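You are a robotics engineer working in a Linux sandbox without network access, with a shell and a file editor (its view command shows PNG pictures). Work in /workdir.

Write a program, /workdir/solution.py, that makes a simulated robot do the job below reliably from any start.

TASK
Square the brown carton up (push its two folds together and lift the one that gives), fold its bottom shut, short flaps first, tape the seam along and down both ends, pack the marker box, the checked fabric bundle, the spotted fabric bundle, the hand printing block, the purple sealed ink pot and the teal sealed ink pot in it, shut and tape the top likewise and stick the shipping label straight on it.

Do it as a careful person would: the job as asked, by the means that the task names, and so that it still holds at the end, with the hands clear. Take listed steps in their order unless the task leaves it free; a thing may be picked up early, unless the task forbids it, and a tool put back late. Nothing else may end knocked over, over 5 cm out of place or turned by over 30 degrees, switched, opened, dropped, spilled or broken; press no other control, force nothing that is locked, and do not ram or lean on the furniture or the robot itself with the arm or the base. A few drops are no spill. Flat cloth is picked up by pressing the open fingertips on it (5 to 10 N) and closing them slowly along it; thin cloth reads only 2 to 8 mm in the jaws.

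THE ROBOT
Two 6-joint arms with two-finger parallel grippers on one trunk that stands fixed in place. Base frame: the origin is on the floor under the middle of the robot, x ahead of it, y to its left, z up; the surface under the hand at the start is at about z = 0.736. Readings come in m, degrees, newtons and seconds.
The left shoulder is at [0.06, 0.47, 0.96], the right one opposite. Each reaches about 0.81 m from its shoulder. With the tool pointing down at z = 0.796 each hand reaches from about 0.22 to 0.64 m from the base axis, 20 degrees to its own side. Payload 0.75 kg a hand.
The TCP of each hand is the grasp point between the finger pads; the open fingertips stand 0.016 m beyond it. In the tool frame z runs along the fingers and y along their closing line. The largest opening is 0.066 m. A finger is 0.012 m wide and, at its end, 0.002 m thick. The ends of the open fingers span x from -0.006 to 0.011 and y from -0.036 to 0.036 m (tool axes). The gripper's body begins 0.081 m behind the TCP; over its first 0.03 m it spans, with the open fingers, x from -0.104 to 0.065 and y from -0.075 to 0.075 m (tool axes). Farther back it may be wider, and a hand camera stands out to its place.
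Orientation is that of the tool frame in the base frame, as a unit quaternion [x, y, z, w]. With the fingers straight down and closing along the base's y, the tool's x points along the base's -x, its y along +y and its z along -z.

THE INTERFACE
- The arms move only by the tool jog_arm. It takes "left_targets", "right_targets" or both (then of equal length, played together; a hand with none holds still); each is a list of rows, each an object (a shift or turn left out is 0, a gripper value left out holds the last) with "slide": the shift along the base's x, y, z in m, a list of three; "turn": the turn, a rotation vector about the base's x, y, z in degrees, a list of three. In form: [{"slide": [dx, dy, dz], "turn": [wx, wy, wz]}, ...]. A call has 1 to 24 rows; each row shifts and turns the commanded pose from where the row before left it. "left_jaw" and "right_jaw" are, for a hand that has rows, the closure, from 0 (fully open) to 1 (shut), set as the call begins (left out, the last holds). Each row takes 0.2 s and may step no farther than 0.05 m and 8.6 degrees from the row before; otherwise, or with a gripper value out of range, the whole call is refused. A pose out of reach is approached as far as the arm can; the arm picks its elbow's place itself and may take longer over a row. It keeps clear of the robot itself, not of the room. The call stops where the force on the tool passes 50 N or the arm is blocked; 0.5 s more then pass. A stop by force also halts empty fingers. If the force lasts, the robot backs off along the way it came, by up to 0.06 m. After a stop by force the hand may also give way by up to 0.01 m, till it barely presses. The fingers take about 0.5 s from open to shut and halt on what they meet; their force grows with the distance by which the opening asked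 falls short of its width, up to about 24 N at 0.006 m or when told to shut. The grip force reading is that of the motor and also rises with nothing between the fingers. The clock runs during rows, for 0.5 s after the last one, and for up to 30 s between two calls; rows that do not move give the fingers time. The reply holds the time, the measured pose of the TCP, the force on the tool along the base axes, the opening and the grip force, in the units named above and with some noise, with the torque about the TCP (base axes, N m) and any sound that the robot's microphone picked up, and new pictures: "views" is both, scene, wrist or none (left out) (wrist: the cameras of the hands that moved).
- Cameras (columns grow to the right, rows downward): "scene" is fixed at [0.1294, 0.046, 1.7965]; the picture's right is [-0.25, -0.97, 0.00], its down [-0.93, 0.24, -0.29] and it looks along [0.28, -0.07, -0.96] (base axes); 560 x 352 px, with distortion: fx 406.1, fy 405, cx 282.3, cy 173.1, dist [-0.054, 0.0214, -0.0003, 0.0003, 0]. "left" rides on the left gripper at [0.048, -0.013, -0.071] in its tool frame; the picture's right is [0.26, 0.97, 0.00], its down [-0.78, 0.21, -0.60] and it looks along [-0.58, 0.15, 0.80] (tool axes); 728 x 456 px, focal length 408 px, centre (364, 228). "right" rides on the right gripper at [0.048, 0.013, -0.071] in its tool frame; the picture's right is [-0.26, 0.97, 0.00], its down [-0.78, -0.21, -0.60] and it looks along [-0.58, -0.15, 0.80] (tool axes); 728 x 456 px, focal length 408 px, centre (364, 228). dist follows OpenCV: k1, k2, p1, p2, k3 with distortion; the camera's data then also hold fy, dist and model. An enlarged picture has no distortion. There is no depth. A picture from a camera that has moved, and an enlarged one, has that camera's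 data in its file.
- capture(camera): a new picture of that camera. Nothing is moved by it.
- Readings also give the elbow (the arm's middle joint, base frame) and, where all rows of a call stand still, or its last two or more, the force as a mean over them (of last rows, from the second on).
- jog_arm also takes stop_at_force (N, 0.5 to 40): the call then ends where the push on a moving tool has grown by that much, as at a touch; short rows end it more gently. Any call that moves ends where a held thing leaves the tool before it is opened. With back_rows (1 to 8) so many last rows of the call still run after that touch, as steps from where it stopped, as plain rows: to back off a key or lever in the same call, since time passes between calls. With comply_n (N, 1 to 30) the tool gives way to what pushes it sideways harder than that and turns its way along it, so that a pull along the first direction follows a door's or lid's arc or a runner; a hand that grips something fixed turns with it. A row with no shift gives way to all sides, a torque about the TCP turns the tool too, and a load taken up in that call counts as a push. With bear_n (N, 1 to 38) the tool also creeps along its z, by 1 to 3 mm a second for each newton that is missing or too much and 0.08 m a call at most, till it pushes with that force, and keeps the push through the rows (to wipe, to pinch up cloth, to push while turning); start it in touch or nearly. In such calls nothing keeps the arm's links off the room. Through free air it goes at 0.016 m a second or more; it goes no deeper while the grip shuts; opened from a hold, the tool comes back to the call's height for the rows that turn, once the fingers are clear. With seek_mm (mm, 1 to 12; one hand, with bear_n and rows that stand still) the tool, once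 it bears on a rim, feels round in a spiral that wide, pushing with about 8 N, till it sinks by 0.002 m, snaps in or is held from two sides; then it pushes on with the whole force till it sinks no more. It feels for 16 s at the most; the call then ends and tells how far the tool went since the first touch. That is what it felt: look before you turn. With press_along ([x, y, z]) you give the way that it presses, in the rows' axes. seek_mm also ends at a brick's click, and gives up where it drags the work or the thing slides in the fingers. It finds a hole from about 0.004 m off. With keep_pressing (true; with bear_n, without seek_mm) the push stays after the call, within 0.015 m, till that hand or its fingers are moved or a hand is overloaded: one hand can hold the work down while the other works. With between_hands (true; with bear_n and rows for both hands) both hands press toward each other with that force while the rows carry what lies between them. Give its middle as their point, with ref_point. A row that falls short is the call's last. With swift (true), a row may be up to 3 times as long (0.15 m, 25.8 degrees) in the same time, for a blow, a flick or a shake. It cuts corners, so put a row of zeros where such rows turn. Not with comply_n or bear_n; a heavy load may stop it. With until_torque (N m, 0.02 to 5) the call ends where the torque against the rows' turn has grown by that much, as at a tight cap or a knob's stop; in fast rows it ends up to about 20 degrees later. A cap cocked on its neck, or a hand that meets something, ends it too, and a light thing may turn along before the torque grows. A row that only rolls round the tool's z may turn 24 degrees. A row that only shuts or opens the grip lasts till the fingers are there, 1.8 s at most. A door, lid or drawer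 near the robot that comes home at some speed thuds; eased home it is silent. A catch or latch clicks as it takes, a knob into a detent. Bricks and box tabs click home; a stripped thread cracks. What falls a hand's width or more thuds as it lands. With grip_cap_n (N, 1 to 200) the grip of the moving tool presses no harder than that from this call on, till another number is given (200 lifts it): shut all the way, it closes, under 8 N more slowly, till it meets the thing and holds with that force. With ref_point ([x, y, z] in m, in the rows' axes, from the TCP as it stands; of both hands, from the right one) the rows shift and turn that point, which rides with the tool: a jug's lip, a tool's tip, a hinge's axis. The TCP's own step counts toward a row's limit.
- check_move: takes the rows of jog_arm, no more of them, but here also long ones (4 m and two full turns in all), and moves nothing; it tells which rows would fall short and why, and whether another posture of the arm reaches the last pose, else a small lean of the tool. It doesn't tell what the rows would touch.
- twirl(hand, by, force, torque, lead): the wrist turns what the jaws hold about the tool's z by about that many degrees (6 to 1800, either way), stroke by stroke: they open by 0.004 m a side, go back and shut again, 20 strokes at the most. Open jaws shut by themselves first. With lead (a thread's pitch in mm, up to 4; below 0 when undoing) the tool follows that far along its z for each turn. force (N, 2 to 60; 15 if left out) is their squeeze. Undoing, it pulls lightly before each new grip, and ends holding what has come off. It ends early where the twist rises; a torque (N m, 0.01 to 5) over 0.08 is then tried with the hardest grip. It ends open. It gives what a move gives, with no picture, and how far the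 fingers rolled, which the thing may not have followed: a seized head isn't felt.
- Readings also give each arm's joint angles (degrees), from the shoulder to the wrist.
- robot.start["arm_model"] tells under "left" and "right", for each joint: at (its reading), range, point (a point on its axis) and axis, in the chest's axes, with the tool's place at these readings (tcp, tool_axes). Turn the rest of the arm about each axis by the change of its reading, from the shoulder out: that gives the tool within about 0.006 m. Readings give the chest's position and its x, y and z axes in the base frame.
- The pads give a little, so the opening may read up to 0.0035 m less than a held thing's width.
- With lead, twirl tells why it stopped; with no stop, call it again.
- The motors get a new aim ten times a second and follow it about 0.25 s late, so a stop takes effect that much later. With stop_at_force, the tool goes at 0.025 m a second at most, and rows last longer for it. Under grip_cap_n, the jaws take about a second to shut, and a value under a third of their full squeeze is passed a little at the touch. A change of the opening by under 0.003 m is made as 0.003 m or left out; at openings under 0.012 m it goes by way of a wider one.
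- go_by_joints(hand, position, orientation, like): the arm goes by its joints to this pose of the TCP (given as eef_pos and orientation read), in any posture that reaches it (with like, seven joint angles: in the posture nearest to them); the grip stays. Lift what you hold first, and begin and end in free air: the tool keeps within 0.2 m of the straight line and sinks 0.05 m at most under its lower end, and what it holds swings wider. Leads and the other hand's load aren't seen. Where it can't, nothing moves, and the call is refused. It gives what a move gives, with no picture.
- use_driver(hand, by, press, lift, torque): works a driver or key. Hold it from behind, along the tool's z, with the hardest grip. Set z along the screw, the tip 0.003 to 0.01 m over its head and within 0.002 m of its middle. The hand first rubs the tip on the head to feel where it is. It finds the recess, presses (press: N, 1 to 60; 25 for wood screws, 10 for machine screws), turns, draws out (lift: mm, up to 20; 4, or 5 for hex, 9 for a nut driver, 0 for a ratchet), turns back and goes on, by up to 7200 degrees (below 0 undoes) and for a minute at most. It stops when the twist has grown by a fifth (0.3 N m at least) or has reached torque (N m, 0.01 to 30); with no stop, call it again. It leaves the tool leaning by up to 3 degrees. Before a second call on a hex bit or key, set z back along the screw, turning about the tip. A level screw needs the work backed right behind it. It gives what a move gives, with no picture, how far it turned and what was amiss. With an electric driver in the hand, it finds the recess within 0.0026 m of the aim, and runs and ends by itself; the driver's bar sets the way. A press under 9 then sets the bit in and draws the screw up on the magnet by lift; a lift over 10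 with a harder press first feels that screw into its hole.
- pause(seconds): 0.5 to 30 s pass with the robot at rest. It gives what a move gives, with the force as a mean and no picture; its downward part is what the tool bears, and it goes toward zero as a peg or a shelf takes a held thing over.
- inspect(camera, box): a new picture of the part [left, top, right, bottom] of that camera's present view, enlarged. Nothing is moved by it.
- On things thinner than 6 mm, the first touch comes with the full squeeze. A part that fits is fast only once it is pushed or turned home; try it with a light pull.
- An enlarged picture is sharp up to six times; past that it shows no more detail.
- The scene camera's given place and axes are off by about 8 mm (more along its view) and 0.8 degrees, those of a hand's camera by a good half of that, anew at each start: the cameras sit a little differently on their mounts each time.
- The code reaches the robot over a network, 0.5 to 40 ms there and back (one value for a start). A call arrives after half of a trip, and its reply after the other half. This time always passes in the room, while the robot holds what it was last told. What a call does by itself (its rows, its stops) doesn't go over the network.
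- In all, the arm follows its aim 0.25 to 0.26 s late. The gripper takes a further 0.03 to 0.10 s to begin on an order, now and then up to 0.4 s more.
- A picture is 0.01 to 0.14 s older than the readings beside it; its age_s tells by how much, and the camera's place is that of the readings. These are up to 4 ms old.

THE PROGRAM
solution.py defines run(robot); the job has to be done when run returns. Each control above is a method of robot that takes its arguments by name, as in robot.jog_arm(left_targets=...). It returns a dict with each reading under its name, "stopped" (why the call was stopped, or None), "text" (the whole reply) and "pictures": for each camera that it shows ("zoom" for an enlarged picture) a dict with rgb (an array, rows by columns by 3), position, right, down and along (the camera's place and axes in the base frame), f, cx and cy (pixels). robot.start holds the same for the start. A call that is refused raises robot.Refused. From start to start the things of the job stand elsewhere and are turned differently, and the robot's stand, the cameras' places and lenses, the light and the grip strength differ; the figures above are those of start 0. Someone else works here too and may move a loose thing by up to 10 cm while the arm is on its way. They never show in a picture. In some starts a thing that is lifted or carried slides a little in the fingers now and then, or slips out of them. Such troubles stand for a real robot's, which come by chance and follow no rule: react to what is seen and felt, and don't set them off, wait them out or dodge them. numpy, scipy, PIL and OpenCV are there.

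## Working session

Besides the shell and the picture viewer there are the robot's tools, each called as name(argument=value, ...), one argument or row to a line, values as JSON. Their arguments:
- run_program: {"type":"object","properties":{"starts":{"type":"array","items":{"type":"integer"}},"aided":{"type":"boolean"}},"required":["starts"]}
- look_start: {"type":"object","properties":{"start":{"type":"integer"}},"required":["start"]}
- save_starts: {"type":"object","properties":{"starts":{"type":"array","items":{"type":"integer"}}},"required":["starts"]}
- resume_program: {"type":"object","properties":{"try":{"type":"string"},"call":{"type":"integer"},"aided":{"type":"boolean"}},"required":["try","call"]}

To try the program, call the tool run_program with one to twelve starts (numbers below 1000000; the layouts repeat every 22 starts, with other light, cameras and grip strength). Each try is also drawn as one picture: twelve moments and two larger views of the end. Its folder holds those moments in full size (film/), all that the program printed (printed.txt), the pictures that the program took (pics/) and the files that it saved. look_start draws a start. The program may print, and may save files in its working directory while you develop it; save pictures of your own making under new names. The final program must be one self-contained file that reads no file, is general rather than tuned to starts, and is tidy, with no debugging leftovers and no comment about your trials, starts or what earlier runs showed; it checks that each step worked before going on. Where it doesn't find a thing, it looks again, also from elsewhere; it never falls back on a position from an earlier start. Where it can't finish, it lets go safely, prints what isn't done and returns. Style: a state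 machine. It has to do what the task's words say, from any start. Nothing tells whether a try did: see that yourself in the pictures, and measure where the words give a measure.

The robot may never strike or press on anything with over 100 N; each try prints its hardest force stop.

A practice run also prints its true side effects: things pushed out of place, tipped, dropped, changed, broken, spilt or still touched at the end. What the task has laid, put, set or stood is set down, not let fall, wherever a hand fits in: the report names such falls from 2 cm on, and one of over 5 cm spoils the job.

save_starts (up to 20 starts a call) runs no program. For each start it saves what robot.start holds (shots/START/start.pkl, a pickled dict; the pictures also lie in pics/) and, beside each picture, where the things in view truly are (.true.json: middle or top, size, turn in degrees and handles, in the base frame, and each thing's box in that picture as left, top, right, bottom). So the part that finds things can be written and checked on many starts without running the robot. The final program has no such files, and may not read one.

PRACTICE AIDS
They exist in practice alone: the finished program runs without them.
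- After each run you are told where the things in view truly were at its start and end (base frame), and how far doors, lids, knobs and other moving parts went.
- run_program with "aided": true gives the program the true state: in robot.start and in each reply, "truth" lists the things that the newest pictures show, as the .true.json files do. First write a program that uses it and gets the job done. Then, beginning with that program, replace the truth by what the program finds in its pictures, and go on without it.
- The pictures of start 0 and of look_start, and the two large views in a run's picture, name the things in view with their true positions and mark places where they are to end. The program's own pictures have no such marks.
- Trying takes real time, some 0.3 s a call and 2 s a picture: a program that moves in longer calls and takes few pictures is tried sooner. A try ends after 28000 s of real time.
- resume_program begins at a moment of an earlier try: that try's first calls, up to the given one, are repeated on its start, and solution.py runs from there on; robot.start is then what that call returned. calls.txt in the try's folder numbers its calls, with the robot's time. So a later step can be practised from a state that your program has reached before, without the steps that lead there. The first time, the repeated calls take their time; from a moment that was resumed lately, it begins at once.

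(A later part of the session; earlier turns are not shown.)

```bash
cd /workdir && sed -n 470,860p src/60_job.py
```

```text
        self.confirm_carton(self.sprung)
        rig.move({right: pinch}, speed=0.06)
        rig.grip({right: SHUT})
        self.check_pinch(right)
        site = self.standing_sites[1] if self.carton.upright else placed(self.standing_sites[0].p[0], FOLDING_Y, self.table, -4)
        placed_well = Carton(site, 90, self.carton.upright).sheared(self.carton.corner)
        if not self.stands_at(placed_well.pose, 1.5):
            self.carton = placed_well
            rig.move({right: [pinch.moved(0.003 * UP), self.carton.back_pinch(0).moved(0.003 * UP), self.carton.back_pinch(0)]}, speed=0.04)
            rig.settle(right, within=0.003)
            self.see_carton(self.sprung, sheared=not self.carton.upright)
        if self.carton.upright and self.goods:
            return self.let_go
        return self.fold_left if self.carton.square else self.crease_walls

    @property
    def left_stroke(self):
        flap = self.carton.flaps[LEFT]
        return Stroke(self.left, flap, 0.05, HALF_WIDE - 0.016, pitched(flap.inward, STRADDLE), -0.019)

    def fold_left(self):
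        """Shut the left flap with the front finger, from so near the back wall that the push does not shear the tube.
        The jaws then stand astride the back flap, and pinch it."""
        rig, left, right = self.rig, self.left, self.right
        self.carton = self.carton.sheared(90)
        stroke = self.left_stroke
        rig.swing({left: posture(1, stroke.pose(0, 0.04).moved(0.08 * UP), -1)}, jaws={left: -2 * stroke.aside})
        rig.move({left: stroke.pose(0, 0.04)}, speed=0.08)
        rig.settle(left)
        rig.move({left: stroke.pose(0)}, speed=0.05)
        self.bend(stroke, (5, 15, 30, 45, 60, 75), right)
        right.relax()
        left.push = left.push * 0.6
        rig.move({left: stroke.pose(90), right: right.goal}, speed=0.04)
        rig.settle(left, within=0.002, gain=0.5)
        rig.grip({left: SHUT})
        self.check_pinch(left)
        left.relax()
        rig.grip({left: SHUT, right: 0.046})
        rig.move({right: [right.goal.moved(self.carton.pose.R @ shift) for shift in (vec(0, -0.035, 0.06), vec(-0.03, -0.1, 0.07))]}, speed=0.08)
        self.park(right)
        self.see_carton((80, *self.sprung[RIGHT:]), sheared=True)
        if not self.carton.square:
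            self.creased[LEFT] = 0
            raise Trouble("the carton has gone out of square")
        return self.fold_right

    def fold_right(self):
        """Shut the right flap, and lever the back flap over both short ones so that it holds them down."""
        rig, left, right, axes = self.rig, self.left, self.right, self.carton.pose.R
        stroke = Stroke(right, self.carton.flaps[RIGHT], 0.06, 0.02, axes @ pitched(Y, 64))
        rig.swing({right: posture(-1, stroke.pose(0, 0.02).moved(0.07 * UP))}, jaws={right: SHUT})
        rig.move({right: [stroke.pose(0, 0.02), stroke.pose(0, 0.003)]}, speed=0.08)
        self.bend(stroke, (15, 30, 45, 60, 75, 88), left)
        if right.lag()[2] < -0.003:  # The flap has caught on the back wall; drawing it outward squares the tube.
            rig.move({right: stroke._replace(radius=0.05).pose(90)}, speed=0.02)
        left.relax()
        back = self.carton.flaps[BACK]
        left.push_point, left.push, pinch = left.goal.local(back.hinge), -6 * UP, left.goal
        for fold, torque in ((20, 0.5), (LEVERED, 0.6)):
            left.twist = torque * back.axis
            rig.move({left: pinch.swung(back.hinge, back.axis, fold)}, speed=0.04)
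        self.creased[BACK], self.levered = LEVERED, True
        self.check_pinch(left)
        right.relax()
        rig.move({right: [right.goal.moved(axes @ shift) for shift in (vec(0, -0.02, 0.025), vec(-0.01, -0.08, 0.04), vec(-0.01, -0.08, 0.11))]}, speed=0.08)
        return self.carry_over

    def carry_over(self):
        """Carry the carton by its long flaps to where the tape gun can get round it."""
        rig, left, right = self.rig, self.left, self.right
        self.see_carton((88, 88, LEVERED, 0))
        site, pinch = self.taping_sites[self.carton.upright], self.carton.pinch(-1)
        rig.move({right: pinch.moved(0.06 * UP)}, jaws={right: 0.036})
        rig.move({right: pinch}, speed=0.06)
        rig.grip({right: SHUT})
        self.check_pinch(right)
        start = self.carton.pose
        site = site.moved((start.p[2] - site.p[2]) * UP)
        way = [start.toward(site, done).moved(0.008 * UP) for done in np.linspace(0, 1, 7)] + [site]
        left.relax()
        rig.move({arm: [pose.then(start.inverse().then(arm.goal)) for pose in way] for arm in rig.arms}, speed=0.05)
        left.relax(-6 * UP)
        rig.hold(left)
        self.check_pinch(left)
        rig.grip({right: 0.036})
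        rig.move({right: [right.goal.moved(0.055 * UP), right.goal.moved(site.R @ vec(-0.04, 0, 0.055))]}, speed=0.08)
        self.carton = self.carton._replace(pose=site)
        self.see_carton((88, 88, LEVERED, 0))
        return self.fold_front

    def fold_front(self):
        """Crease the front flap with one finger opposite the left hand, so that the push does not turn the carton.
        Then shut it where the left hand keeps its room; the other finger now backs the front wall."""
        rig, left, right = self.rig, self.left, self.right
        stroke = Stroke(right, self.carton.flaps[FRONT], 0.055, 0.045, self.carton.pose.R @ rot(Y, -20) @ pitched(Y, 30), -WIDE / 2)
        nearer = stroke._replace(along=-0.04)
        rig.move({right: [stroke.pose(0, 0.03).moved(0.04 * UP), stroke.pose(0, 0.02), stroke.pose(0, 0.002)]}, speed=0.1, jaws={right: WIDE})
        self.bend(stroke, range(15, 91, 15), left)
        left.relax(-6 * UP)
        right.relax()
        rig.move({left: [left.goal] * 4, right: [stroke.pose(70), stroke.pose(50), stroke.pose(35, 0.006), nearer.pose(35, 0.006)]}, speed=0.07)
        self.bend(nearer, (45, 60, 75, 90), left)
        self.press_lid(right)
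        return self.fold_back

    def release_back_flap(self):
        """Ease the levered flap back first; it would jam in open jaws that stand askew to it."""
        rig, left, back = self.rig, self.left, self.carton.flaps[BACK]
        self.levered = False
        left.relax()
        rig.move({left: left.goal.swung(back.hinge, back.axis, self.sprung[BACK] - LEVERED)}, speed=0.05)
        rig.grip({left: 0.036})
        rig.move({left: [left.goal.moved(self.carton.pose.R @ vec(-0.012, 0.075, height)) for height in (0.04, 0.07)]}, speed=0.08)

    def fold_back(self):
        """Let the back flap go, shut it from outside and hold both long flaps down with the left hand."""
        rig, left, right = self.rig, self.left, self.right
        self.release_back_flap()
        self.see_carton((90, 90, self.sprung[BACK], 90))
        axes = self.carton.pose.R
        stroke = Stroke(left, self.carton.flaps[BACK], 0.066, -0.05, axes @ pitched(-Y, 35), 0.019)
        rig.swing({left: posture(1, stroke.pose(15, 0.01).moved(axes @ vec(0, 0.16, 0.06)))}, speed=0.1)
        rig.move({left: [stroke.pose(15, 0.01).moved(axes @ vec(0, 0.05, 0.05)), stroke.pose(15, 0.01)]}, speed=0.08)
        self.bend(stroke, (45, 60, 75, 90))
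        left.push_point = TIP
        right.relax()
        self.press_lid(left)
        rig.move({right: right.goal.moved(axes @ vec(-0.03, -0.05, 0.08))})
        self.park(right)
        self.see_carton(SHUT_FLAPS)
        self.check_site(self.taping_sites[self.carton.upright])
        self.lid_held = True
        return self.take_gun

    def review_flaps(self):
        """Begin again at the last point where the flaps could be left to themselves."""
        site = self.taping_sites[self.carton.upright]
        self.put_down_gun()
        if self.lid_held and self.mishaps < 3:
            self.withdraw(self.right)
            self.press_lid(self.left)
            self.see_carton(SHUT_FLAPS)
            if self.stands_at(site):
                return self.take_gun
        self.withdraw(*self.rig.arms)
        if not self.creased[BACK]:
            return self.brace
        stuck_down = self.rips["near half"] > 2
        self.slide_carton(site, SHUT_FLAPS if stuck_down else self.sprung)
        return self.steady_lid if stuck_down else self.retake_back_flap

    def retake_back_flap(self):
        rig, left, right, axes = self.rig, self.left, self.right, self.carton.pose.R
        back, upright = self.carton.flaps[BACK], self.left_stroke.pose(90)
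        pinch = upright.swung(back.hinge, back.axis, self.sprung[BACK])
        before = pinch.moved(-0.07 * pinch.R[:, 2])
        rig.swing({left: posture(1, before.moved(0.05 * UP), -1)}, jaws={left: 0.03})
        rig.move({left: before}, speed=0.08)
        rig.settle(left)
        rig.move({left: pinch}, speed=0.05)
        rig.grip({left: SHUT})
        self.check_pinch(left)
        left.push_point, left.push = left.goal.local(back.hinge), -6 * UP
        rig.move({left: upright.swung(back.hinge, back.axis, LEVERED)}, speed=0.04)
        self.levered = True
        rig.swing({right: posture(-1, self.carton.pinch(-1).moved(axes @ vec(-0.04, 0, 0.055)))})
        return self.fold_front

    @property
    def steadying(self):
        """The left hand's pose on the taped-down back flap, clear of the gun's way."""
        return self.carton.lid.then(touching(vec(0.058, 0.03, 0), UP, pitched(heading(-150), 42)))

    def steady_lid(self):
        self.rig.swing({self.left: posture(1, self.steadying.moved(0.08 * UP))}, jaws={self.left: SHUT})
        self.rig.move({self.left: self.steadying}, speed=0.04)
        self.left.push_point = TIP
        self.press_lid(self.left)
        self.lid_held = True
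        return self.take_gun

    # ---- taping

    def take_gun(self):
        rig, right = self.rig, self.right
        self.find(self.gun, right, GUN_HEIGHT)
        grip = self.gun.pose.then(GUN_GRIP)

        def merit(option):
            turn, bend = option
            hand = grip.swung(grip.p, UP, turn)
            postures = [posture(-1, hand.moved(height * UP), bend) for height in (0, 0.05)]
            room = clearance(hand.points([RAIL, -HAND * UP]), [np.vstack(self.carton.pieces(SHUT_FLAPS))]) - 0.075
            return min(6, 400 * room, *(min(ease(q), 110 - abs(q[3] - 30)) for q in postures)) - 0.3 * abs(turn)

        turn, bend = max(itertools.product(range(-12, 13, 2), (1, -1)), key=merit)
        grip = grip.swung(grip.p, UP, turn)
        over = posture(-1, grip.moved(0.05 * UP), bend)
        rig.swing({right: raised(-1, over, 0.15)}, jaws={right: 0.045})
        rig.swing({right: over})
        rig.settle(right)
        self.confirm(self.gun, rig.look(right))
        rig.move({right: grip.moved(0.022 * UP)}, speed=0.05)
        rig.move({right: grip}, speed=0.012)
        rig.grip({right: SHUT})
        self.check_gun()
        self.gun_in_hand = gun_held()
        if self.gun_rest is None:
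            self.gun_rest = over
        rig.move({right: grip.moved(0.05 * UP)}, speed=0.05)
        rig.swing({right: raised(-1, over, 0.2)}, speed=0.12)
        return self.tape_near_end

    def see_gun_in_hand(self):
        """Show the gun to the left hand and to the camera above, and find how it sits in the fingers."""
        rig, right = self.rig, self.right
        rig.swing({right: posture(-1, self.gun_hand(-0.17, 0.025, 0).moved(0.03 * self.carton.pose.R[:, 0]))}, speed=0.1)
        self.check_gun()
        views = [rig.look(self.left), rig.overlook(right.pose.at(*self.gun_in_hand.p), 0.15)]

        def tape(*slip):
            return [right.pose.then(gun_held(*slip)).points(piece) for piece in GUN_TAPE]

        slip = fit(views, ("tape",), tape, (1.5, 0, 0), (3, 0.004, 0.002), stiffness=30, doubt=0.25)
        self.gun_in_hand = gun_held(*slip)

    def check_gun(self):
        if abs(self.right.opening - HANDLE) > 0.004:
            raise Trouble("the tape gun is not held by its handle")

    def gun_hand(self, *station):
        return self.carton.lid.then(gun_taping(*station)).then(self.gun_in_hand.inverse())

    def move_gun(self, *stations, push=(0, 0, 0), speed=0.05):
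        self.right.push_point, self.right.push = self.gun_in_hand.p, self.carton.pose.R @ vec(*push)
        self.rig.move({self.right: [self.gun_hand(*station) for station in stations]}, speed=speed)

    def lay_tape(self, stretch, start, end, toward, force):
        """Set the roller on the carton and roll it to another station, listening for the tape to run off."""
        rig, right = self.rig, self.right
        way = vec(0, *np.subtract(end, start)[:2])
        for index, station in enumerate(np.linspace(start, end, round(norm(way) / 0.01) + 1)):
            before = rig.sounds["rip"]
            if index == 0 or right.lag() @ self.carton.pose.R @ unit(way) > 0.014:
                self.move_gun(station - 0.009 * vec(*toward[1:], 0))
                rig.settle(right, within=0.002, gain=0.7)
            self.move_gun(station, push=force * (toward + 0.2 * unit(way) * (index > 0)), speed=0.03)
            self.rips[stretch] += rig.sounds["rip"] - before
            self.check_gun()
        if self.rips[stretch] < norm(way) / 0.035:
            raise Trouble(f"the tape did not run onto the {stretch}")

    def tape_near_end(self):
        self.see_gun_in_hand()
        wall = -HALF_LONG - BOARD - ROLLER
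        self.move_gun((wall - 0.016, 0, -5))
        self.lay_tape("near end", (wall, -0.042, -5), (wall, -0.009, -5), Y, 5)
        self.move_gun((wall - 0.002, 0.02, -5))
        return self.tape_seam

    def tape_seam(self):
        """Tape half of the seam, which then holds the flaps, and the rest with the left hand out of the way."""
        rig, left, lid = self.rig, self.left, self.carton.lid
        self.lay_tape("near half", (-0.108, ROLLER, -7), (0.01, ROLLER, -7), -UP, 6)
        left.relax()
        rig.move({left: left.goal.moved(0.01 * UP)}, speed=0.03)
        rig.move({left: [left.goal.moved(lid.R @ vec(0.01, 0.05, 0.04)), self.steadying.moved(0.015 * UP)]}, jaws={left: SHUT})
        rig.move({left: self.steadying}, speed=0.04)
        self.press_lid(left)
        self.move_gun((0.01, 0.04, -7))
        self.flip_wrist(self.gun_hand(0.01, 0.04, 14))
        self.lay_tape("far half", (0.015, ROLLER, 14), (0.114, ROLLER, 14), -UP, 6)
        return self.tape_far_end

    def flip_wrist(self, goal):
        """Bend the right wrist the other way while the roller stays put; its joints cannot roll the whole seam."""
        right, roller = self.right, self.gun_in_hand.p
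        start, end = right.goal_q, posture(-1, goal, -1)
        roll = (start[3] + start[5] + end[3] + end[5]) / 2
        bends = start[3:], (start[3], 8, roll - start[3]), (start[3], -8, roll - start[3]), (end[3], -8, roll - end[3]), end[3:]
        wrists = np.vstack([np.linspace(*bends[:2], 8), np.linspace(*bends[2:4], 20), np.linspace(*bends[3:], 8)])
        track = [np.r_[optimize.least_squares(lambda q: tool_pose(-1, np.r_[q, wrist]).at(*roller) - goal.at(*roller),
                                              start[:3]).x, wrist] for wrist in wrists]
        self.rig.play({right: track[:8]})
        self.rig.go_by_joints(right, track[8])
        self.rig.play({right: track[8:]})
        self.rig.settle(right)

    def tape_far_end(self):
        wall = HALF_LONG + BOARD + ROLLER
        self.move_gun((0.11, 0.02, 14), (wall + 0.004, 0.02, 25), (wall + 0.004, 0, 52))
        self.lay_tape("far end", (wall, -0.015, 55), (wall, -0.041, 55), -Y, 5)
        self.move_gun((wall, -0.038, 38), push=-2 * Y)
        self.move_gun((wall + 0.015, -0.04, 30), (wall + 0.015, 0.03, 25))
        self.move_gun((0.08, 0.1, 14), speed=0.1)
        return self.put_gun_back

    def put_gun_back(self):
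        rig, left = self.rig, self.left
        left.relax()
        self.lid_held = False
        rig.move({left: [left.goal.moved(0.01 * UP), left.goal.moved(self.carton.pose.R @ vec(0, 0.05, 0.08))]}, speed=0.08)
        self.park(left)
        self.put_down_gun()
        return self.check_tape

    def put_down_gun(self):
        """If the right hand holds the gun, lift it clear of the carton and lay it where it lay."""
        rig, right, over = self.rig, self.right, self.gun_rest
        if self.gun_in_hand and right.holds:
            right.relax()
            x, y, z = self.carton.lid.local(right.goal.at(*self.gun_in_hand.p))
            if math.hypot(x, y) < 0.2 and z < 0.06:
                outward = self.carton.pose.R @ vec(0, math.copysign(0.015, y), 0) * (z < 0.005)
                rig.move({right: [right.goal.moved(outward), right.goal.moved(outward + (0.06 - z) * UP)]}, speed=0.05)
            rig.swing({right: raised(-1, over, 0.2)}, speed=0.12)
            rig.swing({right: over}, speed=0.12)
            rig.settle(right)
            rig.move({right: right.goal.moved(-0.026 * UP)}, speed=0.04)
            self.gun_in_hand = self.gun_rest = None
            rig.move({right: right.goal.moved(-0.019 * UP)}, speed=0.012)
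            rig.grip({right: 0.045})
            rig.move({right: right.goal.moved(0.05 * UP)}, speed=0.08)
            rig.swing({right: raised(-1, over, 0.15)})
            self.park(right)
        self.gun_in_hand = None

    def check_tape(self):
        if seam_contrast(self.see_carton(SHUT_FLAPS), self.carton.lid).min() < 0.05:
            raise Trouble("the tape does not cover the seam")
        self.end_stage()
        return self.take_label if self.carton.upright else self.turn_straight

    # ---- turning the carton over

    def carry_between(self, hold, way, push, bend, folds=SHUT_FLAPS):
        """Take the carton between the hands, as `hold` places them, through a list of frames and let it go."""
        rig, arms = self.rig, self.rig.arms

        def hands(pose, gap=0.0):
            return {arm: hold(arm.side, pose, gap) for arm in arms}

        rig.swing({arm: posture(arm.side, pose, bend) for arm, pose in hands(way[0].moved(0.11 * UP), 0.03).items()})
        self.confirm_carton(folds)
        rig.move(hands(way[0], 0.015), speed=0.1)
        rig.settle(*arms, within=0.002)
        rig.move(hands(way[0]), speed=0.02)
        for pose in way:
            for arm in arms:
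                arm.push_point, arm.push = TIP, arm.side * pose.R @ push
            rig.move(hands(pose), speed=0.04)
        for arm in arms:
            arm.relax()
        rig.move(hands(way[-1], 0.02), speed=0.03)
        rig.move(hands(way[-1].moved(0.1 * UP), 0.03))
        self.park(*arms)

    def slide_carton(self, site, folds=SHUT_FLAPS, slack=0.7):
        """Unless the carton stands at a site, slide it there by two opposite edges."""
        self.see_carton(folds)
        if not self.stands_at(site, slack):
            self.rig.grip(dict.fromkeys(self.rig.arms, WIDE))
            self.carry_between(self.carton.at_corners, [self.carton.pose.toward(site, done) for done in np.linspace(0, 1, 6)], -3 * heading(50), 1, folds)
            self.carton = self.carton._replace(pose=site)
            self.see_carton(folds)

    def turn_straight(self):
        """Turn the carton on the table until its front faces the robot."""
        self.slide_carton(placed(self.standing_sites[0].p[0], -0.05, self.table, 8))
        if abs(self.carton.pose.yaw) > 25:
            raise Trouble("the carton has not turned")
        return self.lay_over

    def lay_over(self):
        """Lift the carton between two fingertips near its front, so that it swings onto its back, and lay it down."""
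        ahead, height = 0.064, 0.124
        start = self.carton.pose.then(placed(-ahead, 0, height, 0))
        end = placed(0.42, -0.05, self.table + HALF_WIDE + BOARD + ahead, 0)
        top = start.toward(end, 0.7)
        self.rig.grip(dict.fromkeys(self.rig.arms, SHUT))
        self.carry_between(at_ends, [start, top.moved((self.table + 0.21 - top.p[2]) * UP), end], -4.5 * Y, -1)
        return self.see_which_way_up

    def see_which_way_up(self):
        """The carton's top shows the tape before it is turned, is plain while it lies, and open afterwards."""
        def box(x, y, yaw):
            return Carton(placed(x, y, self.table, yaw), 90, False)

        spot = self.spot_carton(WALL + FLAP)[1]
        view = self.rig.overlook(spot, 0.23)
```

```bash
cd /workdir && sed -n 860,1130p src/60_job.py
```

```text
        view = self.rig.overlook(spot, 0.23)
        seen = box(*fit([view], CARD, lambda *place: box(*place).pieces(SHUT_FLAPS), (*spot[:2], 0), (0.02, 0.02, 10)))
        lies = np.median(seam_contrast(view, seen.lid)) < 0.05
        self.carton = seen._replace(upright=bool(lies or self.carton.upright))
        if lies:
            self.see_lying_carton(seen.pose.at(-FLAP / 2, 0, HALF_WIDE))
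            return self.stand_up
        if not self.carton.upright:
            return self.turn_straight
        self.end_stage()
        return self.brace

    def review_box(self):
        self.withdraw(*self.rig.arms)
        return self.see_which_way_up

    # ---- packing

    def let_go(self):
        rig, right = self.rig, self.right
        rig.grip({right: 0.046})
        rig.move({right: [right.goal.moved(self.carton.pose.R @ shift) for shift in (vec(0, -0.035, 0.06), vec(-0.03, -0.1, 0.07))]}, speed=0.08)
        self.park(right)
        return self.take_good

    def best_grip(self, good, pose, grips):
        """Of some grips on a good at a pose, the hand's pose that is easiest and keeps clear, and its merit."""
        hand, carton = hand_points(good.gape), [np.vstack(self.carton.pieces())]

        def merit(grip):
            q, points = posture(1, grip), grip.points(hand)
            if ease(q) < -20:
                return -200
            room = min(self.room(points, good), clearance(points, carton) - 0.009, 0.004)
            return min(ease(q), 3) + 1500 * room - 25 * abs(grip.R[2, 1]) - 0.01 * abs(q[5] + 40)

        best = max((pose.then(placed(0, 0, 0, turn)).then(grip) for grip in grips for turn in range(0, 360, good.period)), key=merit)
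        return best, merit(best)

    def square_grip(self, good):
        """The grip with which a good can be stowed, if the hand can take it so where it lies."""
        grip = self.best_grip(good, good.pose, good.square_grips)[0]
        return grip if ease(posture(1, grip)) > -2 else None

    @property
    def above_pick(self):
        """Higher than the carton's flaps, and a little farther from them."""
        return lifted(1, self.pick.moved(0.1 * level(shoulder(1) - self.pick.p)), 0.235)

    def grip_good(self, grip):
        rig, left, good = self.rig, self.left, self.goods[0]
        self.pick, over = grip, grip.moved(0.045 * UP)
        rig.swing({left: posture(1, self.above_pick)}, jaws={left: good.gape - 0.007 * (self.mishaps % 2)})
        rig.move({left: over})
        rig.settle(left)
        self.confirm(good, rig.look(left))
        for height in (0.028, 0.014, 0):
            rig.move({left: grip.moved(height * UP)}, speed=0.04)
            if left.lag()[2] < -0.008:
                raise Trouble(f"the fingers do not get down beside the {good.name}")
        rig.settle(left, within=0.002, tries=1)
        rig.grip({left: SHUT}, grip_cap_n=10)

    def take_good(self):
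        rig, left, good = self.rig, self.left, self.goods[0]
        self.see_carton()
        self.check_site(self.standing_sites[1], 2)
        self.find(good, left)
        if self.carton.contains(good.pose.p):
            return self.next_good
        grip = self.square_grip(good)
        if not grip:
            return self.draw_good_near
        self.grip_good(grip)
        self.check_good()
        rig.move({left: grip.moved(0.045 * UP)}, speed=0.05)
        self.check_good()
        rig.move({left: self.above_pick}, speed=0.12)
        return self.stow_good

    def draw_good_near(self):
        """Take a good that lies too far off for a square grip any way at all, and slide it to a better place."""
        rig, left, good = self.rig, self.left, self.goods[0]
        grip, start = self.best_grip(good, good.pose, good.far_grips)[0], good.pose
        body = np.array(list(itertools.product(*np.linspace(good.low, good.high, 5).T)))
        home = bearing(shoulder(1) - start.p)

        def hand(pose):
            return pose.then(start.inverse().then(grip))

        def merit(pose):
            swept = np.vstack([start.toward(pose, done).points(body) for done in (0.5, 1)])
            room = min(self.room(swept, good), clearance(swept, [np.vstack(self.carton.pieces())]), 0.008)
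            return (self.best_grip(good, pose, [good.grip()])[1] + self.best_grip(good, pose, [start.inverse().then(grip)])[1]
                    + 1000 * room - 40 * norm(pose.p - start.p) - 0.02 * abs(wrap(pose.yaw - start.yaw)))

        shifts = [np.zeros(3)] + [length * heading(home + aside) for length in (0.025, 0.05, 0.08) for aside in (-50, 0, 50)]
        end = max((start.swung(start.p, UP, turn).moved(shift) for shift in shifts for turn in range(-45, 46, 15)), key=merit)
        self.grip_good(grip)
        rig.move({left: [hand(start.toward(end, done)).moved(0.002 * (done < 1) * UP) for done in (0, 0.33, 0.67, 1)]}, speed=0.04)
        self.withdraw(left)
        self.find(good, left)
        if not self.square_grip(good):
            raise Trouble(f"the {good.name} is still out of reach")
        return self.take_good

    def put_down_good(self):
        """If the left hand holds a good, put it back where it lay."""
        rig, left = self.rig, self.left
        if left.holds and left.opening > 0.01 and self.pick:
            if norm(left.goal.p - self.pick.p) > 0.06:
                self.rise(left)
                rig.swing({left: posture(1, self.above_pick)}, speed=0.12)
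                rig.move({left: self.pick.moved(0.045 * UP)}, speed=0.12)
            place, self.pick = self.pick, None
            rig.move({left: place}, speed=0.03)

    def review_good(self):
        self.put_down_good()
        self.withdraw(*self.rig.arms)
        self.see_carton()
        return self.take_good if self.stands_at(self.standing_sites[1], 1.5) else self.brace

    def check_good(self):
        if abs(self.left.opening - self.goods[0].width + 0.002) > 0.006:
            raise Trouble(f"the {self.goods[0].name} is not in the hand")

    def stow_good(self):
        rig, left, good, carton = self.rig, self.left, self.goods[0], self.carton.pose
        hand = carton.then(good.stowed())
        inward = carton.R @ (-0.25 * good.slot.p[1] * Y)
        entry = tip_at(carton.at(0, 0.025 - good.along, 0.23), carton.R @ pitched(-Y, good.lean + 12))
        rig.swing({left: posture(1, entry)}, speed=0.12)
        self.confirm_carton()
        self.check_good()
        rig.move({left: hand.moved(inward + 0.12 * UP)}, speed=0.06)
        rig.settle(left)
        for height in (0.09, 0.07, 0.05, 0.03, 0.01):
            rig.move({left: hand.moved(inward * min(1, height / 0.1) + height * UP)}, speed=0.05)
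            if height > 0.02 and left.lag()[2] < -0.01:
                raise Trouble("the hand does not go into the carton")
        rig.move({left: hand.moved(-0.001 * UP)}, speed=0.02)
        rig.settle(left, within=0.002, tries=1)
        rig.grip({left: good.width + 0.009})
        rig.move({left: [hand.moved(inward * 0.5 + 0.05 * UP), hand.moved(inward + 0.12 * UP), entry]}, speed=0.07)
        rig.grip({left: SHUT}, grip_cap_n=10)
        if left.opening > 0.01:
            raise Trouble(f"the {good.name} has come out again")
        rig.grip({left: WIDE}, grip_cap_n=200)
        self.park(left)
        return self.next_good

    def next_good(self):
        self.goods.pop(0)
        self.pick = None
        self.end_stage()
        return self.take_good if self.goods else self.brace

    # ---- labelling

    def take_label(self):
        """Pinch the end of the label that stands out from the feeder, and peel it off."""
        rig, right = self.rig, self.right
        self.slide_carton(self.taping_sites[1], slack=2)
        self.find(self.label, right, LABEL_HEIGHT)
        label = self.label.pose

        def before(slant, bend):
            return posture(-1, label.then(label_grip(slant).moved(-0.035 * heading(slant))), bend)

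        self.slant, bend = max(itertools.product(range(55, 81, 5), (1, -1)),
                               key=lambda way: min(ease(before(*way)), 0) + 0.4 * way[0] - way[1])
        grip, near = label.then(label_grip(self.slant)), before(self.slant, bend)
        rig.swing({right: raised(-1, near, 0.2)}, jaws={right: 0.026})
        rig.swing({right: near})
        rig.settle(right)
        self.confirm(self.label, rig.overlook(label.p, 0.14), 0.004)
        rig.move({right: grip}, speed=0.04)
        rig.settle(right, tries=1)
        rig.grip({right: SHUT})
        rig.move({right: [grip.moved(label.R @ shift) for shift in (vec(-0.01, 0, 0.01), vec(-0.02, 0, 0.07))]}, speed=0.03)
        self.see_label_in_hand()
        rig.swing({right: raised(-1, right.goal_q, 0.19)}, speed=0.12)
        return self.lay_label

    def see_label_in_hand(self):
        """The hand's pose in the frame of the label that hangs from it."""
        grip = label_grip(self.slant)
        held = self.right.pose.then(grip.inverse())
        view = self.rig.overlook(held.p, 0.12)

        def pieces(x, y, yaw):
            return [held.then(placed(x, y, 0, yaw)).points(piece) for piece in hanging_label()]

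        x, y, yaw = fit([view], self.label.colours, pieces, (0, 0, 0), (0.005, 0.005, 5), doubt=0.4)
        if share(view, self.label.colours, outline(view, pieces(x, y, yaw))) < 0.5 or math.hypot(x, y) > 0.014:
            raise Trouble("the label does not hang from the fingers")
        return grip if math.hypot(x, y) < 0.004 and abs(yaw) < 3 else placed(x, y, 0, yaw).inverse().then(grip)

    @property
    def label_place(self):
        """On the front flap, along the seam; farther from the robot where the wrist needs the room."""
        return self.carton.lid.then(placed(-0.0445, 0.0018 * (self.slant - 80), 0, -90))

    def lay_label(self):
        """Let the hanging end of the label down on the carton, then the rest."""
        rig, right, place = self.rig, self.right, self.label_place
        way = [place.then(placed(*shift, 0)) for shift in ((0.013, 0.004, 0.07), (0.01, 0.004, 0.045), (0.001, 0.002, 0.025), (-0.003, 0.002, 0.011))]
        over = posture(-1, way[0].then(label_grip(self.slant)), -1)
        rig.swing({right: raised(-1, over, 0.14)}, speed=0.15)
        rig.swing({right: over}, speed=0.1)
        rig.settle(right)
        self.confirm_carton(SHUT_FLAPS)
        grip = self.see_label_in_hand()
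        rig.move({right: way[0].then(grip)}, speed=0.03)
        rig.settle(right)
        self.label_laid = True
        rig.move({right: [pose.then(grip) for pose in way[1:]]}, speed=0.025)
        return self.press_label

    def press_label(self):
        """Hold the label down while the right hand slips out, and press it on all over."""
        rig, left, right, place = self.rig, self.left, self.right, self.label_place

        def fingers(along, height=0.0):
            return place.then(touching(vec(along, 0, height), UP, pitched(heading(-20), 37)))

        def press(along):
            left.relax()
            rig.move({left: [left.goal.moved(0.006 * UP), fingers(along, 0.012)]}, speed=0.08)
            left.push_point, left.push = TIP, -8 * UP
            rig.move({left: fingers(along)}, speed=0.02)

        rig.swing({left: raised(1, posture(1, fingers(0.01)), 0.08)}, jaws={left: 0.03})
        press(0.01)
        if norm(right.goal.p - place.p) < 0.1:
            rig.move({right: right.goal.moved(0.003 * UP)}, speed=0.01, jaws={right: 0.01})
            rig.move({right: right.goal.moved(place.R @ vec(-0.012, -0.03, 0))}, speed=0.02)
            rig.move({right: right.goal.moved(place.R @ vec(0.02, -0.03, 0.12))}, speed=0.08)
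        self.park(right)
        for along in (0.047, 0.029, -0.01, -0.029, -0.047):
            press(along)
        self.withdraw(left)
        return self.check_label

    def check_label(self):
        self.see_carton(SHUT_FLAPS)
        lid = self.carton.lid
        label = self.label.search(self.rig.overlook(lid.p, 0.16), lid.p[2], lid.p)
        if not label or abs(wrap(label.yaw - lid.yaw, 90)) > 6 or norm(label.p - self.label_place.p) > 0.03:
            raise Trouble("the label is not straight on the carton")
        self.end_stage()

    def review_label(self):
        right = self.right
        if self.label_laid:
            self.withdraw(self.left)
            return self.press_label
        if right.jaw == SHUT and self.mishaps % 2:
            self.rise(right, 0.3)
            self.see_carton(SHUT_FLAPS)
            return self.lay_label
        self.withdraw(*self.rig.arms)
        return self.take_label


def run(robot):
    Job(robot).run()
```

```bash
cd /workdir && cat src/20_rig.py
```

```text
# ----------------------------------------------------------------- cameras

# Colours are log(red / green) and log(blue / green), less the same of the table's top.
PALETTE = {"table": (0, 0), "grey": (0.13, 0.1), "card": (0.34, -0.2), "tape": (0.55, -0.8), "red": (1.1, 0),
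           "blue": (-0.47, 0.58), "teal": (-0.5, 0.16), "purple": (0.38, 0.62), "pink": (0.42, 0.25),
           "green": (-0.3, -0.3), "lilac": (0.22, 0.35)}


class View:
    """A picture, the pose of its camera (axes: right, down, along) and how the table looks to that camera."""

    def __init__(self, picture, pose, tint=None):
        self.rgb, self.pose, self.tint = picture["rgb"], pose, tint
        self.f = vec(picture["f"], picture.get("fy") or picture["f"])
        self.centre = vec(picture["cx"], picture["cy"]) - 0.5
        self.dist = picture.get("dist")

    def project(self, points):
        d = self.pose.local(points)
        xy = d[..., :2] / np.maximum(d[..., 2:], 1e-3)
        if self.dist is not None:
            r2 = (xy ** 2).sum(-1, keepdims=True)
            xy = xy * (1 + r2 * (self.dist[0] + r2 * self.dist[1]))
        return self.centre + self.f * xy

    def rays(self, pixels):
        xy = (np.asarray(pixels, float) - self.centre) / self.f
        if self.dist is not None:
            r2 = (xy ** 2).sum(-1, keepdims=True)
            xy = xy / (1 + r2 * (self.dist[0] + r2 * self.dist[1]))
        return np.concatenate([xy, np.ones_like(xy[..., :1])], -1) @ self.pose.R.T

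    def at_height(self, pixels, z):
        rays = self.rays(pixels)
        return self.pose.p + rays * ((z - self.pose.p[2]) / rays[..., 2:])

    def shows(self, pixels, border=2):
        rows, columns = self.rgb.shape[:2]
        return ((pixels >= border) & (pixels <= vec(columns, rows) - 1 - border)).all(-1)

    @cached_property
    def shades(self):
        """Each pixel's two colour numbers and its log brightness."""
        red, green, blue = cv2.split(np.log(cv2.GaussianBlur(np.float32(self.rgb), (0, 0), 0.8) + 4))
        return np.dstack([red - green, blue - green, green])

    def shades_at(self, points):
        columns, rows = np.int32(np.clip(self.project(points), 0, vec(*self.rgb.shape[1::-1]) - 1)).T
        return self.shades[rows, columns]

    @cached_property
    def colours(self):
        shades = self.shades - self.tint
        nearest = np.argmin([((shades[..., :2] - colour) ** 2).sum(-1) for colour in PALETTE.values()], axis=0)
        colours = {name: nearest == index for index, name in enumerate(PALETTE)}
        colours["table"] &= shades[..., 2] > -0.8
        paper = np.uint8(colours["grey"] & (shades[..., 2] > 0))
        colours["white"] = cv2.morphologyEx(paper, cv2.MORPH_CLOSE, np.ones((7, 7), np.uint8)) > 0
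        return colours

    def painted(self, *names):
        return np.any([self.colours[name] for name in names], axis=0)

    def evidence(self, colours):
        return np.float32(self.painted(*colours)) - np.float32(self.painted("table"))


def stated_pose(picture):
    u, _, vt = np.linalg.svd(np.column_stack([picture["right"], picture["down"], picture["along"]]))
    return Pose(np.array(picture["position"], float), u @ vt)


def scene_camera(stated, error):
    return Pose(stated.p + error[:3], turned(error[3:]) @ stated.R)


def hand_camera(side, q, stated, error):
    """Where a hand's camera truly is; `error` holds the joints' zero errors and the shift and turn of its mount."""
    on_tool = tool_pose(side, q).inverse().then(stated)
    return tool_pose(side, q + error[:6]).then(Pose(on_tool.p + error[6:9], turned(error[9:]) @ on_tool.R))


# -------------------------------------------------------------------- arms

class Arm:
    """One arm: its readings, corrected to true poses, and what it has been told."""

    SAG = vec(0, 0.22, -0.17, 0, 0, 0), vec(0, 0.146, 0.162, 0.69, 0.16, 0.66)
    FRICTION = vec(0.1, 0.2, 0.16, 0.1, 0.2, 0.19), vec(0, 0.083, 0.079, 0.2, 0.064, 0)
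    STIFFNESS = vec(73, 220, 260, 57, 100, 9.5)

    def __init__(self, name, side):
        self.name, self.side = name, side
        self.error = np.zeros(12)
        self.push_point, self.jaw = TIP, WIDE
        self.reading = self.read_q = self.opening = self.tint = self.table = None
        self.aim = self.goal_q = self.push = self.twist = self.trim = self.strain = self.driven = None

    def read(self, reply):
        name = self.name
        self.reading = Pose(np.array(reply[name + "_eef_pos"], float),
                            Rotation.from_quat(reply[name + "_orientation"]).as_matrix())
        coarse = np.delete(reply[name + "_joint angles"], 2)
        fine = joints_for(self.side, self.reading, coarse)[0]
        self.read_q = fine if abs(coarse[4]) > 8 else np.r_[fine[:3], coarse[3:]]
        self.opening = reply[name + "_opening"]

    @property
    def q(self):
        return self.read_q + self.error[:6]

    @property
    def pose(self):
        return tool_pose(self.side, self.q)

    @property
    def goal(self):
        return tool_pose(self.side, self.goal_q)

    @property
    def holds(self):
        return self.jaw == SHUT and self.opening > 0.0012

    def rest(self):
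        """Take note that the robot now aims at the pose where the arm stands."""
        self.aim, self.goal_q = self.reading, self.q
        self.strain = np.zeros(6)
        self.relax()

    def relax(self, push=(0, 0, 0)):
        """From the next move on, press with nothing but the given force."""
        self.push, self.twist, self.trim, self.driven = vec(*push), np.zeros(3), np.zeros(6), np.zeros(6)

    def correct(self, gain):
        """Trim the aim by what the joints now miss their goal."""
        miss = self.goal_q - self.q
        wanting = np.abs(miss) > vec(0.06, 0.08, 0.08, 0.25, 0.2, 0.4)
        self.trim = np.clip(self.trim + gain * miss * wanting, -3, 3)
        self.driven = np.where(wanting, np.sign(miss), self.driven)

    def levers(self, q):
        tool, axes, points = linkage(self.side, q)
        return np.cross(axes, tool.at(*self.push_point) - points)

    def lag(self):
        return self.goal.at(*self.push_point) - self.pose.at(*self.push_point)

    def give(self, direction):
        """How far the hand yields along a direction for each newton."""
        return float(((self.levers(self.goal_q) @ direction) ** 2 / self.STIFFNESS).sum())

    def aims(self, track):
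        """The poses to command so that the joints follow a track in spite of sag, friction and the push wanted."""
        torques = self.levers(track[-1]) @ self.push + linkage(self.side, track[-1])[1] @ self.twist
        strains = np.linspace(self.strain, self.trim + np.degrees(torques / self.STIFFNESS), len(track) + 1)
        aims = []
        for q, strain in zip(track, strains[1:]):
            self.driven = np.clip(self.driven + (q - self.goal_q) / 0.1, -1, 1)
            self.goal_q, self.strain = q, strain
            load = weight_torques(self.side, q)
            lead = (self.FRICTION[0] + self.FRICTION[1] * np.abs(load)) * self.driven - self.SAG[0] - self.SAG[1] * load
            aims.append(tool_pose(self.side, q - self.error[:6] + lead + strain))
        return aims

    def row_to(self, aim):
        row = {"slide": (aim.p - self.aim.p).tolist(), "turn": turn_of(aim.R @ self.aim.R.T).tolist()}
        self.aim = aim
        return row


def steps_between(a, b, slide, turn):
    return math.ceil(max(norm(b.p - a.p) / slide, norm(turn_of(b.R @ a.R.T)) / turn, 1e-9))


def subdivided(paths, slide, turn):
    """Paths of equal length, given from their starts, in steps that are small enough and keep time."""
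    steps = {arm: [] for arm in paths}
    for leg in range(1, len(next(iter(paths.values())))):
        count = max(steps_between(path[leg - 1], path[leg], slide, turn) for path in paths.values())
        for arm, path in paths.items():
            steps[arm] += [path[leg - 1].toward(path[leg], step / count) for step in range(1, count + 1)]
    return steps


def evened(tracks, most=7):
    """Joint tracks of equal length, given from their starts, with more steps where a joint would turn fast."""
    jumps = np.max([np.abs(np.diff(track, axis=0)).max(1) for track in tracks.values()], axis=0)
    return {arm: [q for a, b, jump in zip(track, track[1:], jumps) for q in np.linspace(a, b, int(jump / most) + 2)[1:]]
            for arm, track in tracks.items()}


class Rig:
    """The robot, moved and seen in true coordinates."""

    ROW_TIME, MAX_ROWS, MAX_SLIDE, MAX_TURN = 0.2, 24, 0.049, 8.5

    def __init__(self, robot):
        self.robot = robot
        self.left, self.right = self.arms = Arm("left", 1), Arm("right", -1)
        self.scene_error, self.scene_tint = np.zeros(6), None
        self.scene_picture = robot.start["pictures"]["scene"]
        self.reply, self.sounds = None, Counter()
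        self.note(robot.start)
        for arm in self.arms:
            arm.rest()

    def note(self, reply):
        self.sounds.update((reply.get("heard") or "").split(", "))
        if "left_eef_pos" in reply:
            self.reply = reply
            for arm in self.arms:
                arm.read(reply)

    def call(self, control, **arguments):
        try:
            reply = getattr(self.robot, control)(**arguments)
        except self.robot.Refused as refusal:
            raise Trouble(f"{control} was refused: {refusal}") from refusal
        self.note(reply)
        return reply

    def drive(self, arms, control, **arguments):
        """A call that moves arms. Where it is cut short, they are left aiming at where they stand."""
        try:
            reply = self.call(control, **arguments)
            if reply["stopped"] or "out of reach" in reply["text"]:
                raise Trouble(reply["stopped"] or "a pose was out of reach")
        except Trouble:
            for arm in arms:
                arm.rest()
            raise

    def go_by_joints(self, arm, q):
        """Go to a posture through free air; afterwards the robot's aim is known exactly."""
        arm.aim = arm.aims([q])[0]
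        self.drive([arm], "go_by_joints", hand=arm.name, position=arm.aim.p.tolist(), like=np.insert(q, 2, 0).tolist(),
                   orientation=Rotation.from_matrix(arm.aim.R).as_quat().tolist())

    def cross(self, arm, track, **options):
        """Play a joint track in free air; where the wrist passes through straight, only going by joints works."""
        track = np.vstack([arm.goal_q, track])
        bend = track[:, 4] * np.sign(track[-1, 4])
        if bend.min() < 0:
            before = max(np.flatnonzero(bend < -12), default=0)
            after = min(np.flatnonzero(bend > 12), default=len(track) - 1)
            self.play({arm: track[:before + 1]}, **options)
            self.go_by_joints(arm, track[after])
            track = track[after:]
        self.play({arm: track}, **options)

    def play(self, tracks, jaws=None, **options):
        """Play joint tracks of equal length, a row for each entry; `jaws` gives openings."""
        for arm in tracks.keys() & (jaws or {}):
            arm.jaw, options[arm.name + "_jaw"] = jaws[arm], 1 - jaws[arm] / WIDE
        aims = subdivided({arm: [arm.aim] + arm.aims(track) for arm, track in tracks.items()},
                          self.MAX_SLIDE, self.MAX_TURN)
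        length = len(next(iter(aims.values())))
        for part in np.array_split(np.arange(length), math.ceil(length / self.MAX_ROWS)):
            rows = {arm.name + "_targets": [arm.row_to(aims[arm][i]) for i in part] for arm in tracks}
            self.drive(tracks, "jog_arm", **rows, **options)

    def pace(self, speed):
        """The shift and the turn of a row at a speed."""
        return speed * self.ROW_TIME, float(np.clip(speed * self.ROW_TIME * 230, 2, 7))

    def move(self, paths, speed=0.15, **options):
        """Take each hand straight to a pose, or through a list of poses; all hands keep step."""
        paths = {arm: [arm.goal] + ([path] if isinstance(path, Pose) else list(path)) for arm, path in paths.items()}
        tracks = {arm: [arm.goal_q] for arm in paths}
        for arm, poses in subdivided(paths, *self.pace(speed)).items():
            for pose in poses:
                q, margin = joints_for(arm.side, pose, tracks[arm][-1])
                if margin < 0:
                    raise Trouble(f"the {arm.name} hand cannot reach {np.round(pose.p, 2)}")
                tracks[arm].append(q)
        self.play(evened(tracks), **options)

    def swing(self, postures, speed=0.2, **options):
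        """Take each arm to a posture by even turns of its joints."""
        rows = 1
        for arm, q in postures.items():
            if (q < JOINT_RANGE[:, 0]).any() or (q > JOINT_RANGE[:, 1]).any() or q[2] < 20:
                raise Trouble(f"the {arm.name} arm cannot take the posture {np.round(q)}")
            if q[4] * arm.goal_q[4] < 0:
                straight = arm.goal_q + (q - arm.goal_q) * arm.goal_q[4] / (arm.goal_q[4] - q[4])
                bent = vec(0, 0, 0, 0, math.copysign(12, q[4]), 0)
                self.swing({arm: straight - bent}, speed, **options)
                self.go_by_joints(arm, straight + bent)
            way = {arm: [tool_pose(arm.side, q) for q in np.linspace(arm.goal_q, q, 3)]}
            rows = max(rows, len(subdivided(way, *self.pace(speed))[arm]), math.ceil(np.abs(q - arm.goal_q).max() / 8))
        self.play({arm: np.linspace(arm.goal_q, q, rows + 1)[1:] for arm, q in postures.items()}, **options)

    def hold(self, *arms, rows=1, **options):
        self.play({arm: [arm.goal_q] * rows for arm in arms}, **options)

    def grip(self, openings, **options):
        self.hold(*openings, rows=3, jaws=openings, **options)

    def settle(self, *arms, within=0.0012, tries=3, gain=0.85):
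        """Trim the aim of hands that stand in free air until they are where they were sent."""
        for _ in range(tries):
            off = [arm for arm in arms if norm(arm.lag()) > within]
            if not off:
                return
            for arm in off:
                arm.correct(gain)
            self.hold(*off)

    def view_of(self, picture, arm=None):
        stated = stated_pose(picture)
        if arm is None:
            return View(picture, scene_camera(stated, self.scene_error), self.scene_tint)
        return View(picture, hand_camera(arm.side, arm.read_q, stated, arm.error), arm.tint)

    def look(self, arm):
        return self.view_of(self.call("capture", camera=arm.name)["pictures"][arm.name], arm)

    def enlarge(self, centre, radius):
        """The scene camera's picture of what lies within a radius of a point, as the robot gives it."""
        whole = self.view_of(self.scene_picture)
        size = vec(*whole.rgb.shape[1::-1])
        half = np.minimum(whole.f[0] * radius / norm(centre - whole.pose.p) * size / size[1], size / 2)
        middle = np.clip(whole.project(centre), half, size - half)
        box = [int(round(v)) for v in (*(middle - half), *(middle + half))]
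        return self.call("inspect", camera="scene", box=box)["pictures"]["zoom"]

    def overlook(self, centre, radius):
        return self.view_of(self.enlarge(centre, radius))
```

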